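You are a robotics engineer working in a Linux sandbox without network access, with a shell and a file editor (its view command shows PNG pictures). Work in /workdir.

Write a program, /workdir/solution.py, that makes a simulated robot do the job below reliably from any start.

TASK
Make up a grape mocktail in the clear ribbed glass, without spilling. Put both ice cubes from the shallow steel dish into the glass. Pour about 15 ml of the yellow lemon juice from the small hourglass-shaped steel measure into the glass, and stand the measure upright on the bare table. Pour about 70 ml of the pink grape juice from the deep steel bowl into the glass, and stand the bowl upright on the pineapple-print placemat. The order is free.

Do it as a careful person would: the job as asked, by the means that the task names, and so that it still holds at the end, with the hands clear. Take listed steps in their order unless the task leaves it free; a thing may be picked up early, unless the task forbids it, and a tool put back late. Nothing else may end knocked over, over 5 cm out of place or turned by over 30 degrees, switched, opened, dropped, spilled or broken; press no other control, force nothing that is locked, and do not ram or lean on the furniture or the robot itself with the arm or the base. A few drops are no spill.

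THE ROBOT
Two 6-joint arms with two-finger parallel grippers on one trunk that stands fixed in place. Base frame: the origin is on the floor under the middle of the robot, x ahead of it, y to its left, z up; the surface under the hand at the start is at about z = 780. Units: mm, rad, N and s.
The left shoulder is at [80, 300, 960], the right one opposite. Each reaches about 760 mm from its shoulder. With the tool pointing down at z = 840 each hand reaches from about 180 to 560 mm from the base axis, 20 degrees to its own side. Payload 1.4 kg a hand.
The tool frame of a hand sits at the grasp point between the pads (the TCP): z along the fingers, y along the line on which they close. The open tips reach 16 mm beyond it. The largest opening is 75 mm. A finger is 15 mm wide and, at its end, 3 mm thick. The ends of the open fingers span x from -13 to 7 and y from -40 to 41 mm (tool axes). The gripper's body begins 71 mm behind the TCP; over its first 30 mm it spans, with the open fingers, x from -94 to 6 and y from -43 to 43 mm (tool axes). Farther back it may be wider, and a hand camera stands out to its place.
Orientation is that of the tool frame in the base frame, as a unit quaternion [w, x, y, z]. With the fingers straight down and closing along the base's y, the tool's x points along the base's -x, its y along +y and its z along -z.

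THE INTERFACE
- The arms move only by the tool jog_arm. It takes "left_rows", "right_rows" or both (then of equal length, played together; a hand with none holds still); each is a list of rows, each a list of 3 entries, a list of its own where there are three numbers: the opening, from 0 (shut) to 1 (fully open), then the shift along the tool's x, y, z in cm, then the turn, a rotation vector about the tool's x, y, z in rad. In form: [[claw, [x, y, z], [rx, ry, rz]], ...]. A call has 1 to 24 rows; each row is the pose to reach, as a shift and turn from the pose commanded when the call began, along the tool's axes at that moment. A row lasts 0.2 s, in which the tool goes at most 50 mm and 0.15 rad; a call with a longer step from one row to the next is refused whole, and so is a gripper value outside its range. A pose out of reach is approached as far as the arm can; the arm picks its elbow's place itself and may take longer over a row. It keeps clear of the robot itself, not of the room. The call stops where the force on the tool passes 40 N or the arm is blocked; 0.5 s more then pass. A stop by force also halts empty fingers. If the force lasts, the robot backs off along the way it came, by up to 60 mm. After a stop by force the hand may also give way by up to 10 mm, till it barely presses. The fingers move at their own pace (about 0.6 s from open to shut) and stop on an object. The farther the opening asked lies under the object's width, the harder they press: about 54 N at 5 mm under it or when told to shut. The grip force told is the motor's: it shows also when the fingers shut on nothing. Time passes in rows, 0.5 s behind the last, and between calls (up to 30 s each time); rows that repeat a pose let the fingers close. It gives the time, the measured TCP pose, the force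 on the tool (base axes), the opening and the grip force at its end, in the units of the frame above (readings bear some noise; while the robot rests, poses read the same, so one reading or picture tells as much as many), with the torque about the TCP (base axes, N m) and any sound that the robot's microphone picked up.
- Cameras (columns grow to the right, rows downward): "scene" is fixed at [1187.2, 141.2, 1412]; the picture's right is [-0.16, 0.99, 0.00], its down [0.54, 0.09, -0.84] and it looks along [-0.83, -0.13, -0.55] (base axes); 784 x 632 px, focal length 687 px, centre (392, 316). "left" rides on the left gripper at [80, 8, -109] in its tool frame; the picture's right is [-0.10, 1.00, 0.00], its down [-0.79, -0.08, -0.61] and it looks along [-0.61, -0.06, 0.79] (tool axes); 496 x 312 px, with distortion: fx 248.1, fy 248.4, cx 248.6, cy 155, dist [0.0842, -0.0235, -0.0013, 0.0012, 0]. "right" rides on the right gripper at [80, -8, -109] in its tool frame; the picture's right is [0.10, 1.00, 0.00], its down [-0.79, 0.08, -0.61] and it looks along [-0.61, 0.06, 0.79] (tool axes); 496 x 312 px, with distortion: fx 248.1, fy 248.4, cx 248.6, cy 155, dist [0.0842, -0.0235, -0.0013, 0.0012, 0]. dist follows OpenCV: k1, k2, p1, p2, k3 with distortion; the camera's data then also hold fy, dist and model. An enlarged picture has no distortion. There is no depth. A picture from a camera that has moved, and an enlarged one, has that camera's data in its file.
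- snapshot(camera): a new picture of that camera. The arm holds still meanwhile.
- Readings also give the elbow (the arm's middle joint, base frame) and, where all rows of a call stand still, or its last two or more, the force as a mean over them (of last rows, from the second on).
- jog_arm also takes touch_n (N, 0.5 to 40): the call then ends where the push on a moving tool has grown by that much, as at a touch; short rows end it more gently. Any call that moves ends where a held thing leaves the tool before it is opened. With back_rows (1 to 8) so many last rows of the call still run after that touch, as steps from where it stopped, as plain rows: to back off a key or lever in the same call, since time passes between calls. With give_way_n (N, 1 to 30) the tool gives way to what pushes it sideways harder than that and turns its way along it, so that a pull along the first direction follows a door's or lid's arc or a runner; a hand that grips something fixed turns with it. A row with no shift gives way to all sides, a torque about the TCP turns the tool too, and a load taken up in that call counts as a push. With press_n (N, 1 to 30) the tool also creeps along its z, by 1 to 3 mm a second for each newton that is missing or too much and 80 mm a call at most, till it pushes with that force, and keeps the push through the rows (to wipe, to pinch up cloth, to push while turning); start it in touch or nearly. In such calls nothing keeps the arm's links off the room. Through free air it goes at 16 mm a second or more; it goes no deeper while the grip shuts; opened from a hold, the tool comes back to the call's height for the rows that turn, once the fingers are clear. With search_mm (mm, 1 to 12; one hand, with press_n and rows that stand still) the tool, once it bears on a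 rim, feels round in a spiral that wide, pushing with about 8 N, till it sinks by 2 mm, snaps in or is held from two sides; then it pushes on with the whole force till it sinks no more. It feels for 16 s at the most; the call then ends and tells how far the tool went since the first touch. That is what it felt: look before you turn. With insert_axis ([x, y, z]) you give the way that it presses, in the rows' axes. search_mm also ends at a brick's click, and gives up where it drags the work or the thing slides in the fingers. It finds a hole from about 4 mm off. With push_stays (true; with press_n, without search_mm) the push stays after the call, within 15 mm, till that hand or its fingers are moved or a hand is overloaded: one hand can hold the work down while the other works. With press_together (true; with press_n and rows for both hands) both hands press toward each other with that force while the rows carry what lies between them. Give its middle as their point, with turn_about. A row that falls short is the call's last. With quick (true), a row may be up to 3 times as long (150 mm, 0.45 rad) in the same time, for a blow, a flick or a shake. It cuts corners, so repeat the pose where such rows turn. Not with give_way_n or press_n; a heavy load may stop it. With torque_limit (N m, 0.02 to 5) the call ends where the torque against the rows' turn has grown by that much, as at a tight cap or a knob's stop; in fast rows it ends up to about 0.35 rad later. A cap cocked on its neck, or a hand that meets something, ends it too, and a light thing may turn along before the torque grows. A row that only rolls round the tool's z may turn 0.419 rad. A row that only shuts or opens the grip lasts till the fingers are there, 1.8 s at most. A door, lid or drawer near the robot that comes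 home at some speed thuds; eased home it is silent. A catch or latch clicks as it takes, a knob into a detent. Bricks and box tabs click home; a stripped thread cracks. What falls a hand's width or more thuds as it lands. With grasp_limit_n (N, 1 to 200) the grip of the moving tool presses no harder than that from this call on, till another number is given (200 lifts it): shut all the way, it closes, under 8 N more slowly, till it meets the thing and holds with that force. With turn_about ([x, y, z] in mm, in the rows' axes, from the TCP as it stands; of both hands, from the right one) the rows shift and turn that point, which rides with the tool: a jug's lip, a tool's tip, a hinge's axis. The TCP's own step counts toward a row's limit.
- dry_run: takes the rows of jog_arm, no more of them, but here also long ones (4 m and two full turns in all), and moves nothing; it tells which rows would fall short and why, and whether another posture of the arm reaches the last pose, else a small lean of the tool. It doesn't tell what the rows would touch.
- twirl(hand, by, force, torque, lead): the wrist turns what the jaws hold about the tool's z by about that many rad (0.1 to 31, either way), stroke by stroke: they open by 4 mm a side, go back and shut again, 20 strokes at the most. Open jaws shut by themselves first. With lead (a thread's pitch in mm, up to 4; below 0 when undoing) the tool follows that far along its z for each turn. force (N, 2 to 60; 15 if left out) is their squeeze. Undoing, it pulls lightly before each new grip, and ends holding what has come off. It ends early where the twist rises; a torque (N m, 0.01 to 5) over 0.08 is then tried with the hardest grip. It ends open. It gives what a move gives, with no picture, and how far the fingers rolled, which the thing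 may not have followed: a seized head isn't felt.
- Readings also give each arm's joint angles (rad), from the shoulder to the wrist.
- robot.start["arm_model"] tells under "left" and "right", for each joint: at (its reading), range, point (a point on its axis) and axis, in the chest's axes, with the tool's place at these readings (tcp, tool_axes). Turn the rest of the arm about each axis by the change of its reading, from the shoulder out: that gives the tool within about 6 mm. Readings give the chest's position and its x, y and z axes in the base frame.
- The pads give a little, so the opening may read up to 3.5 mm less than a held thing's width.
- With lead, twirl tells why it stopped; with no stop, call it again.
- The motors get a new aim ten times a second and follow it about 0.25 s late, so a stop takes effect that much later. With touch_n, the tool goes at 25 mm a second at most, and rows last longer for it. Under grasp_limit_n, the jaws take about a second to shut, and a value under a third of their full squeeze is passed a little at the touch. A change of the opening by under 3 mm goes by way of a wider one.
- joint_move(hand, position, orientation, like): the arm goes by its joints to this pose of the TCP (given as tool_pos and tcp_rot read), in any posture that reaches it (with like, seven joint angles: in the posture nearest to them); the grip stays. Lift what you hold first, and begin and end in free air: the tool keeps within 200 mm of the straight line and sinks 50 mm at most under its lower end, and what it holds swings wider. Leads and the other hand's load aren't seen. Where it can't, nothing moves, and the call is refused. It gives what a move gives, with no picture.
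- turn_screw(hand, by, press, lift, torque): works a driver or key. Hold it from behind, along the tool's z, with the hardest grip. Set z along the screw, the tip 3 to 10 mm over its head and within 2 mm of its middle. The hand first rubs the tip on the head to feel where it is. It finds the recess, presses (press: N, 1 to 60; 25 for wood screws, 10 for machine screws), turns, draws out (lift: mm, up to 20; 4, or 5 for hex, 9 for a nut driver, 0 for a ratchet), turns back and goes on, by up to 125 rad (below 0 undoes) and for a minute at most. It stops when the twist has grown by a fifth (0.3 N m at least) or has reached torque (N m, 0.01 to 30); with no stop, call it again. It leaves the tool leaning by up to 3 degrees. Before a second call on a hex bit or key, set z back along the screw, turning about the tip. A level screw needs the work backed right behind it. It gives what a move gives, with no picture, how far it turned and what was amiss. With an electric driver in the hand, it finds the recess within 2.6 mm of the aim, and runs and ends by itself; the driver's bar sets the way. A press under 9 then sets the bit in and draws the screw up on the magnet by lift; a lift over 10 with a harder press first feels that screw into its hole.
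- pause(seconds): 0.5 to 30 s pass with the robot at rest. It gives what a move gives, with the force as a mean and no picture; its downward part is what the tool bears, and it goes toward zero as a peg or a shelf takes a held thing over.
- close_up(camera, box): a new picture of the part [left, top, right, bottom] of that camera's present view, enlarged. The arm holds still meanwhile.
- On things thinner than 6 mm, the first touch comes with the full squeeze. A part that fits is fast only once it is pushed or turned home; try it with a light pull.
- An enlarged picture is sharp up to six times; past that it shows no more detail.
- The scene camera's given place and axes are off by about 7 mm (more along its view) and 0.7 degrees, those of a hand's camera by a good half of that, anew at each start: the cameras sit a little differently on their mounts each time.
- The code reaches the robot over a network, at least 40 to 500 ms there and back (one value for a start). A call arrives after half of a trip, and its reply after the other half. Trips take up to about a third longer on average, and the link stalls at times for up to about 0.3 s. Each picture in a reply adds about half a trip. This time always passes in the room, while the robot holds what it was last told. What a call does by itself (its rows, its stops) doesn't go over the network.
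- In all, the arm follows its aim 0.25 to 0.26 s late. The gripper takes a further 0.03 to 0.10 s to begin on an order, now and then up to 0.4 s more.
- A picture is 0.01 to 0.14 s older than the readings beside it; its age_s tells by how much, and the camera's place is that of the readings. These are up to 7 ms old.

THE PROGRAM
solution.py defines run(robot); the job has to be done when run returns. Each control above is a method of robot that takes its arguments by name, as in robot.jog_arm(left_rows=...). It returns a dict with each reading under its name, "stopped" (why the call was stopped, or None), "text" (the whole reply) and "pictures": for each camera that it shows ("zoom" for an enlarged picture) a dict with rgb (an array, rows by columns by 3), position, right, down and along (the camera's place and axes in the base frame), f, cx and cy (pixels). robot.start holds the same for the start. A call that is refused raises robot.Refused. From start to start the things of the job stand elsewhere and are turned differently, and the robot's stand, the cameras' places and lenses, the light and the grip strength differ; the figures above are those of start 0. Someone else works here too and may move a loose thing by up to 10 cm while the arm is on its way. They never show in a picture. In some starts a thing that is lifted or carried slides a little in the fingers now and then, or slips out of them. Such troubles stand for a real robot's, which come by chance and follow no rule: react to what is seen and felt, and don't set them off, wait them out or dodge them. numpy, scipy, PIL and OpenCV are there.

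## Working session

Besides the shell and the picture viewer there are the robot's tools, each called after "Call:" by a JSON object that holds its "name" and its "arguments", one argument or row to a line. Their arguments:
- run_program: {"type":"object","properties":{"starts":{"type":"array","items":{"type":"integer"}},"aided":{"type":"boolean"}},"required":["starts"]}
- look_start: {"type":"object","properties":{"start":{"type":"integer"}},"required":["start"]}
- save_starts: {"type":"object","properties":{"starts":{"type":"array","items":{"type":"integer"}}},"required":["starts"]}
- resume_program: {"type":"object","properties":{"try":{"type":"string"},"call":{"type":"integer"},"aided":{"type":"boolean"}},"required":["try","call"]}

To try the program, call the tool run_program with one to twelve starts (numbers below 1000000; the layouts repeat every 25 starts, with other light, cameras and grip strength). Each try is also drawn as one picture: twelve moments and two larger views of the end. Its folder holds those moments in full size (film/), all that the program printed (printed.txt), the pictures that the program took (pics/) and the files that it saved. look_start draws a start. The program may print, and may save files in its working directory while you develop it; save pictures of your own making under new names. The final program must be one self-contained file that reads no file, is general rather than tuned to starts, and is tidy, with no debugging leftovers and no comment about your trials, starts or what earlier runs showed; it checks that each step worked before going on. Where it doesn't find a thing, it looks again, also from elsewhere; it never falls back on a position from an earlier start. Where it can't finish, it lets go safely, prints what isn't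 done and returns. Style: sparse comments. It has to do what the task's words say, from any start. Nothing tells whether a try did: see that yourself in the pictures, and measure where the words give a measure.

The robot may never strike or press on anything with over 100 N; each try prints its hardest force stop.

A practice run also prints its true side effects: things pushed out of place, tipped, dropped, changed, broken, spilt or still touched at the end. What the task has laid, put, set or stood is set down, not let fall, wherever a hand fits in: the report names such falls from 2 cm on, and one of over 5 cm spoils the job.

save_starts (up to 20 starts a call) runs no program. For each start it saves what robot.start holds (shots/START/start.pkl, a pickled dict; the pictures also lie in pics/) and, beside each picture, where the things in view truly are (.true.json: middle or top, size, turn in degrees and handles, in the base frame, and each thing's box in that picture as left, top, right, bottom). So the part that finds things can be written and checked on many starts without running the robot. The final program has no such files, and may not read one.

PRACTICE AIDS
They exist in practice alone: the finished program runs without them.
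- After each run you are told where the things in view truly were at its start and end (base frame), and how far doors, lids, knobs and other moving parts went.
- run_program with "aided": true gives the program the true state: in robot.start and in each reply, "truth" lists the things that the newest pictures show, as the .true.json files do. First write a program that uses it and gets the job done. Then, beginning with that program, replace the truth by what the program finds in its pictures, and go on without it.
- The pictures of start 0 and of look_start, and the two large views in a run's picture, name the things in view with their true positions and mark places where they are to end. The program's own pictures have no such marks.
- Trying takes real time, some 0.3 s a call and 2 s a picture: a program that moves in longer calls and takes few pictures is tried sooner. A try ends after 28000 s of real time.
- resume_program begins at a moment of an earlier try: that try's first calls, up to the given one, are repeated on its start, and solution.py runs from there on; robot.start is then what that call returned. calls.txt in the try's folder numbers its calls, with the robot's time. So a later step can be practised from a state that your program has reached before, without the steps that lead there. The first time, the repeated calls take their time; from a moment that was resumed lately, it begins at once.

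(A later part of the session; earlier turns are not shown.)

View /workdir/runs/040_start120/film.png

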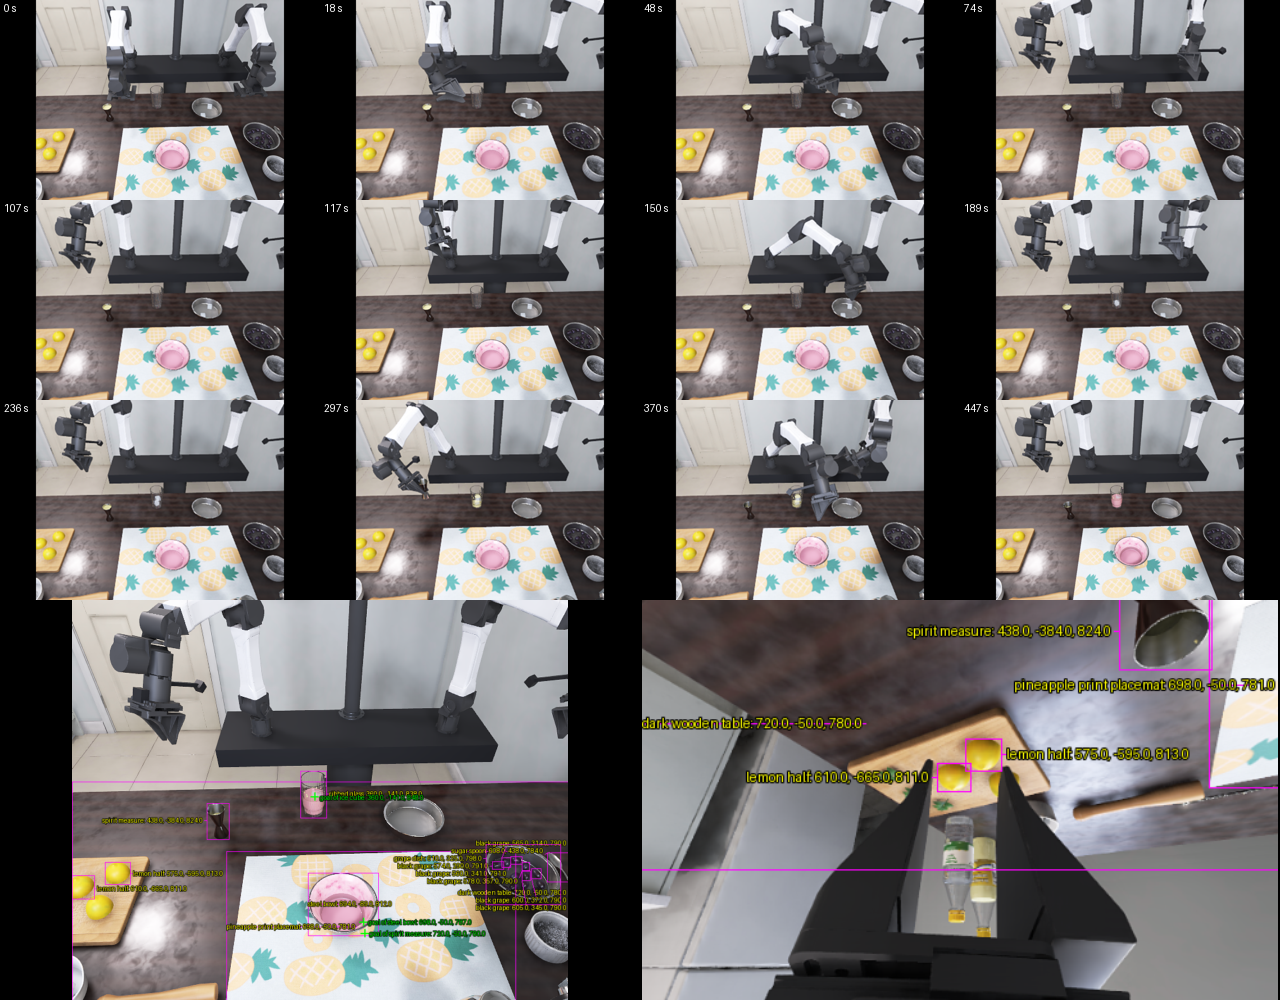

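```bash
cd /workdir; ls; ls runs | grep ^040_; cmp solution.py dev/solution_040.py && echo same; ls dev; cat dev/amounts2.py; cat dev/glass2.py; cat dev/cubes2.py; cat dev/ends2.py
```

```text
build.sh
dev
exp
pics
runs
shots
solution.py
src
src_017
src_019
src_024
src_028
src_029
src_031
src_036
start0
view
040_start112
040_start113
040_start114
040_start115
040_start116
040_start117
040_start118
040_start119
040_start120
040_start121
040_start122
040_start123
same
amounts.py
amounts031.txt
amounts2.py
cam.py
common.py
cubes2.py
d141.py
d141b.py
d166.py
d191.py
d69.py
ed.py
ends.py
ends2.py
fake.py
feas.py
fitarm.py
geo.py
glass2.py
handpose.py
ice.pkl
kin0.py
layouts.py
lg.sh
lin.pkl
lint.py
list.py
mat.png
mats.py
mats2.py
mats3.py
mats4.py
mats5.py
mats6.py
matset.pkl
matset.py
mattex.py
mont.py
own0.pkl
own1.pkl
own1.py
own2.py
p.py
plat.py
pours.py
rank.py
rank0.pkl
rank1.pkl
rank2.py
rig0.py
shape.py
shore.pkl
shore2.py
solution_040.py
state_031_start69_197.pkl
sum.py
t1.py
t10.py
t11.py
t12.py
t13.py
t14.py
t15.py
t16.py
t17.py
t18.py
t19.py
t2.py
t20.py
t21.py
t22.py
t23.py
t24.py
t25.py
t26.py
t27.py
t28.py
t29.py
t3.py
t30.py
t31.py
t32.py
t33.py
t34.py
t35.py
t36.py
t37.py
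t38.py
t39.py
t4.py
t40.py
t41.py
t42.py
t43.py
t44.py
t45.py
t46.py
t47.py
t48.py
t49.py
t5.py
t50.py
t51.py
t52.py
t53.py
t54.py
t55.py
t6.py
t7.py
t8.py
t9.py
upto.py
v.py
vol.py
"""amounts from the pictures alone (no tape)"""
from common import *
PB=np.array([(0,68),(5,64),(10,59.5),(20,54.3),(30,50.8),(40,48.3),(50,46.3),(58,44),(61,39)],float).T; PM=np.array([(0,21),(52,8)],float).T
def vol(P,a,b): d=np.linspace(a,b,200); return np.pi*(np.interp(d,*P)**2).mean()*(b-a)/1e3
def prof(w,v,P,d): return np.array([Trace(w,partial(v.shore,x),P).support(.2) for x in d])
def top(d,s,a,b): m=(d>=a)&(d<=b); return d[m][s[m].argmax()],s[m].max()
def mount(s):
    M=shift([80,8*s,-109]); u,_,v=np.linalg.svd(np.array([[-.1*s,1,0],[-.79,-.08*s,-.61],[-.61,-.06*s,.79]]).T); M[:3,:3]=u@v; return M
ims=[]
for run in sys.argv[1:]:
    F=sorted(glob.glob(f'/workdir/runs/{run}/pics/*zoom.png')); sc=loadpic(sorted(glob.glob(f'/workdir/runs/{run}/pics/*scene.png'))[0][:-4])['position']; rig=Rig(); line=run
    P=[(f,json.load(open(f[:-4]+'.json'))) for f in F]; m=Measure(); d=np.arange(5,45,.25); L=[]
    for f,c in P:
        if c['position']==sc or c['along'][2]>-.95 or c['position'][2]>1130: continue
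        w=View(loadpic(f[:-4]),rig,'scene'); best=(0,None)
        for s in (1,-1):
            R=w.pose()@inverse(mount(s))@inverse(next(m.grips())[0])
            if w.sees(place(R,m.ring())).mean()<1 or np.ptp(w.project(place(R,m.ring()))[:,0])>220: continue
            poses=lambda x:R@shift(x*[5,5,5])
            Q=poses(climb([w],m.rim,poses,3,np.geomspace(2.5,.15,14),500)); best=max(best,(Trace(w,m.rim,Q).support(.3),Q),key=lambda b:b[0])
        if best[0]>.6:
            Q=best[1]; o=[]
            for x in np.arange(6,40,3.):
                poses=lambda y:Q@shift(y@[2*X,2*Y])
                S=poses(climb([w],partial(m.shore,x),poses,2,np.geomspace(.8,.2,4),100)); dd=d[abs(d-x)<=2]; o.append((*top(dd,prof(w,m,S,dd),0,99),S))
            x,c,S=max(o,key=lambda a:a[1]); L.append((f.split('/')[-1][:3],x,round(c,2)))
            im=bgr(w.rgb); draw(im,w,place(Q,m.ring(24))); draw(im,w,place(S,m.shore(x,UP*99)[0][::5]),(255,0,0)); last=crop(im,w.project(place(Q,m.ring())),260,.6)
    if L: line+=f' measure {[(a,float(b)) for a,b,c in L if c>.4]} = {vol(PM,8.3,L[-1][1]):.1f} ml'; cv2.putText(last,run,(5,15),0,.5,(0,255,255),1); ims.append(last)
    b=Bowl(); d=np.arange(40,61,.25); o=[]
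    for f,c in P[-8:]:
        if c['position']!=sc: continue
        w=View(loadpic(f[:-4]),rig,'scene'); mid=w.on_level(w.rays(w.size/2),b.top)
        spot=rim_spots([w],b,mid,140,lambda g:norm(g-mid)<60,1)
        if not spot: continue
        at,c=fit_standing(w,b,spot[0])
        if c>.55 and np.median((lambda i:i[...,0]/i[...,1])(w.flatten(level_grid(at,30,3))[0]))>1.08:
            s=prof(w,b,shift(at),d); ring=top(d,s,41,46)[0]; x,c=top(d,s,ring+7,ring+18); o.append(x-ring+44)
    line+=f' | bowl {np.median(o):.1f} = {vol(PB,46.8,np.median(o)):.1f} ml' if o else ' | bowl ?'
    print(line,flush=True)
sheet(ims,6,'/workdir/view/a.png',260,260)
"""level of the drink in the glass from the last film frame; RUN or RUN:x:y"""
from common import *
ims=[]
for arg in sys.argv[1:]:
    run,*xy=arg.split(':'); s=int(run.split('start')[1]); xy=[float(a) for a in xy] or layout(s%25)['glass']; tilt=''
    if glob.glob(f'/workdir/runs/{run}/tape.pkl'):
        T=tape(run); xy=true_of(T,[n for n in range(len(T))[::-1] if isinstance(T[n][2],dict)],'glass')['centre'][:2]
        tilt=max(t['tilt'] for e in T if isinstance(e[2],dict) for t in e[2].get('truth') or [] if 'bowl' in t['name'])
    im=cv2.imread(sorted(glob.glob(f'/workdir/runs/{run}/film/*.png'))[-1]); k=400/632; x0=(640-784*k)/2
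    c=loadpic(sorted(glob.glob(f'/workdir/runs/{run}/pics/*scene.png'))[0][:-4])
    c=dict(c,rgb=im[...,::-1],f=c['f']*k,cx=c['cx']*k+x0,cy=c['cy']*k); v=View(c,Rig(),'scene'); at=np.r_[xy,815]
    S=4; side=side_view(v,at,60,S,730,930); eye=origin(v.pose()); D=norm((eye-at)[:2]); t=(eye[2]-815)/D; z=930-np.arange(len(side))/S
    P=(side[...,0]-side[...,1])*(side[...,2]>.75*side[...,1]); sc=cv2.boxFilter(P,-1,(50*S,int((48+45*t)*S))); mid,cx=np.unravel_index(sc[250:500].argmax(),sc[250:500].shape); mid+=250
    R=side[:,cx-36:cx+36,0].mean(1); G=np.gradient(cv2.GaussianBlur(R[:,None],(0,0),3)[:,0]); half=(48+52*t)/2
    w=abs(z-z[mid]-half)<13; top=z[w][G[w].argmax()]; w=abs(z-z[mid]+half)<13; bot=z[w][G[w].argmin()]
    h=(eye[2]+(top-eye[2])*(D+29)/D)-(eye[2]+(bot-eye[2])*(D-23)/D)
    print(run,'tan %.2f height %.1f'%(t,h),tilt,flush=True)
    o=bgr(side); [cv2.line(o,(0,int((930-a)*S)),(cx-40,int((930-a)*S)),(0,255,0),2) for a in (top,bot)]; cv2.putText(o,run[4:]+' %.1f'%h,(5,45),0,1.6,(0,255,255),3); ims.append(o)
sheet(ims,12,'/workdir/view/a.png',130,221)
"""last scene close-up of the glass before any juice is in it, and the last film frame; RUN or RUN:x:y"""
from common import *
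ims=[];ends=[]
for arg in sys.argv[1:]:
    run,*xy=arg.split(':'); s=int(run.split('start')[1]); places=[layout(s%25)['glass']]+([[float(a) for a in xy]] if xy else [])
    sc=loadpic(sorted(glob.glob(f'/workdir/runs/{run}/pics/*scene.png'))[0][:-4])['position']; best=None
    for f in sorted(glob.glob(f'/workdir/runs/{run}/pics/*zoom.png')):
        if json.load(open(f[:-4]+'.json'))['position']!=sc: continue
        w=View(loadpic(f[:-4]),Rig(),'scene'); mid=w.on_level(w.rays(w.size/2),895)
        if min(norm(mid[:2]-p) for p in places)>55: continue
        u=w.project(mid+[[0,0,-25],[0,0,-110]]); m=crop(bgr(w.rgb),u,260,.85); c=np.float32(m[70:190,90:170])
        if ((c[...,2]-c[...,0]>45)&(c[...,1]-c[...,0]>40)).mean()>.03 and best is not None: break
        best=m
    cv2.putText(best,run,(5,15),0,.5,(0,255,255),1); ims.append(best)
    e=cv2.imread(sorted(glob.glob(f'/workdir/runs/{run}/film/*.png'))[-1])[:,72:568].copy(); cv2.putText(e,run,(5,20),0,.7,(0,255,255),2); ends.append(e)
sheet(ims,6,'/workdir/view/a.png',260,260); sheet(ends,4,'/workdir/view/b.png',420,339)
from common import *
import re
ims=[]
for run in sys.argv[1:]:
    s=int(run.split('start')[1]); L=layout(s%25)
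    im=cv2.imread(sorted(glob.glob(f'/workdir/runs/{run}/film/*.png'))[-1]); k=400/632; x0=(640-784*k)/2
    c=loadpic(sorted(glob.glob(f'/workdir/runs/{run}/pics/*scene.png'))[0][:-4]); v=View(c,Rig(),'scene')
    u=v.project(np.r_[L['glass'],800])*k+[x0,0]
    m=cv2.resize(cv2.getRectSubPix(im,(110,110),tuple(u)),(260,260),interpolation=cv2.INTER_CUBIC); cv2.putText(m,run,(5,15),0,.5,(0,255,255),1); ims.append(m)
sheet(ims,6,'/workdir/view/a.png',260,260)
```

```bash
cd /workdir/dev; R=$(ls ../runs | grep ^040_); timeout 570 python amounts2.py $R; cp ../view/a.png ../view/amounts040.png
```

```text
040_start112 measure [('192', 12.0), ('202', 8.5), ('207', 6.25), ('227', 26.5)] = 16.0 ml | bowl 58.0 = 73.1 ml
040_start113 measure [('195', 8.5), ('205', 8.5), ('233', 25.25)] = 15.1 ml | bowl 58.5 = 76.1 ml
040_start114 measure [('197', 8.75), ('207', 8.75), ('212', 6.0), ('229', 26.25)] = 15.8 ml | bowl 58.2 = 74.6 ml
040_start115 measure [('203', 8.75), ('215', 8.75), ('220', 9.0), ('239', 24.5)] = 14.6 ml | bowl 58.5 = 76.1 ml
040_start116 measure [('171', 8.5), ('182', 8.5), ('199', 24.25), ('205', 24.5)] = 14.6 ml | bowl 59.4 = 81.0 ml
040_start117 measure [('201', 8.75), ('211', 8.5), ('216', 6.0), ('234', 26.75)] = 16.1 ml | bowl 58.0 = 73.1 ml
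040_start118 measure [('186', 8.75), ('197', 8.75), ('201', 5.75), ('220', 26.75)] = 16.1 ml | bowl 57.0 = 67.0 ml
040_start119 measure [('219', 8.5), ('230', 8.5), ('233', 5.75), ('251', 27.25)] = 16.4 ml | bowl 57.5 = 70.0 ml
040_start120 measure [('181', 7.75), ('191', 8.75), ('195', 12.0), ('212', 26.5)] = 16.0 ml | bowl 58.5 = 76.1 ml
040_start121 measure [('211', 8.5), ('222', 8.5), ('226', 12.5), ('247', 25.0)] = 15.0 ml | bowl 58.0 = 73.1 ml
040_start122 measure [('179', 8.75), ('189', 8.75), ('193', 11.5), ('211', 24.5)] = 14.6 ml | bowl 58.5 = 76.1 ml
040_start123 measure [('189', 8.5), ('201', 8.75), ('224', 25.5)] = 15.3 ml | bowl 58.0 = 73.1 ml
```

```bash
cd /workdir; for r in $(ls runs | grep ^040_); do echo "== $r"; ls runs/$r | tr '\n' ' '; echo; head -c 600 runs/$r/printed.txt; echo; tail -1 runs/$r/calls.txt | cut -c1-150; done
```

```text
== 040_start112
calls.txt film film.png pics printed.txt solution.py 

274 365.1 s close_up
== 040_start113
calls.txt film film.png pics printed.txt solution.py 

283 418.5 s close_up
== 040_start114
calls.txt film film.png pics printed.txt solution.py 

268 385.9 s close_up
== 040_start115
calls.txt film film.png pics printed.txt solution.py 

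281 412.0 s close_up
== 040_start116
calls.txt film film.png pics printed.txt solution.py 

277 438.4 s close_up
== 040_start117
calls.txt film film.png pics printed.txt solution.py 

272 396.1 s close_up
== 040_start118
calls.txt film film.png pics printed.txt solution.py 

260 418.5 s close_up
== 040_start119
calls.txt film film.png pics printed.txt solution.py 

286 436.1 s close_up
== 040_start120
calls.txt film film.png pics printed.txt solution.py 
The bowl has slipped out of the fingers; juice may have been spilt.

281 446.9 s close_up
== 040_start121
calls.txt film film.png pics printed.txt solution.py 

296 420.2 s close_up
== 040_start122
calls.txt film film.png pics printed.txt solution.py 

249 444.9 s close_up
== 040_start123
calls.txt film film.png pics printed.txt solution.py 

267 436.3 s close_up
```

```bash
cd /workdir/dev; R=$(ls ../runs | grep ^040_); python glass2.py $R; cp ../view/a.png ../view/glass040.png; python cubes2.py $R; cp ../view/a.png ../view/cubes040.png; cp ../view/b.png ../view/endsb040.png; python ends2.py $R; cp ../view/a.png ../view/ends040.png
```

```text
040_start112 tan 1.03 height 51.6 
040_start113 tan 1.18 height 51.9 
040_start114 tan 1.30 height 51.9 
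040_start115 tan 0.98 height 47.3 
040_start116 tan 0.74 height 52.8 
040_start117 tan 1.41 height 55.4 
040_start118 tan 1.41 height 53.2 
040_start119 tan 0.99 height 52.5 
040_start120 tan 0.89 height 51.6 
040_start121 tan 0.73 height 60.5 
040_start122 tan 1.34 height 51.7 
040_start123 tan 1.45 height 54.3 
```

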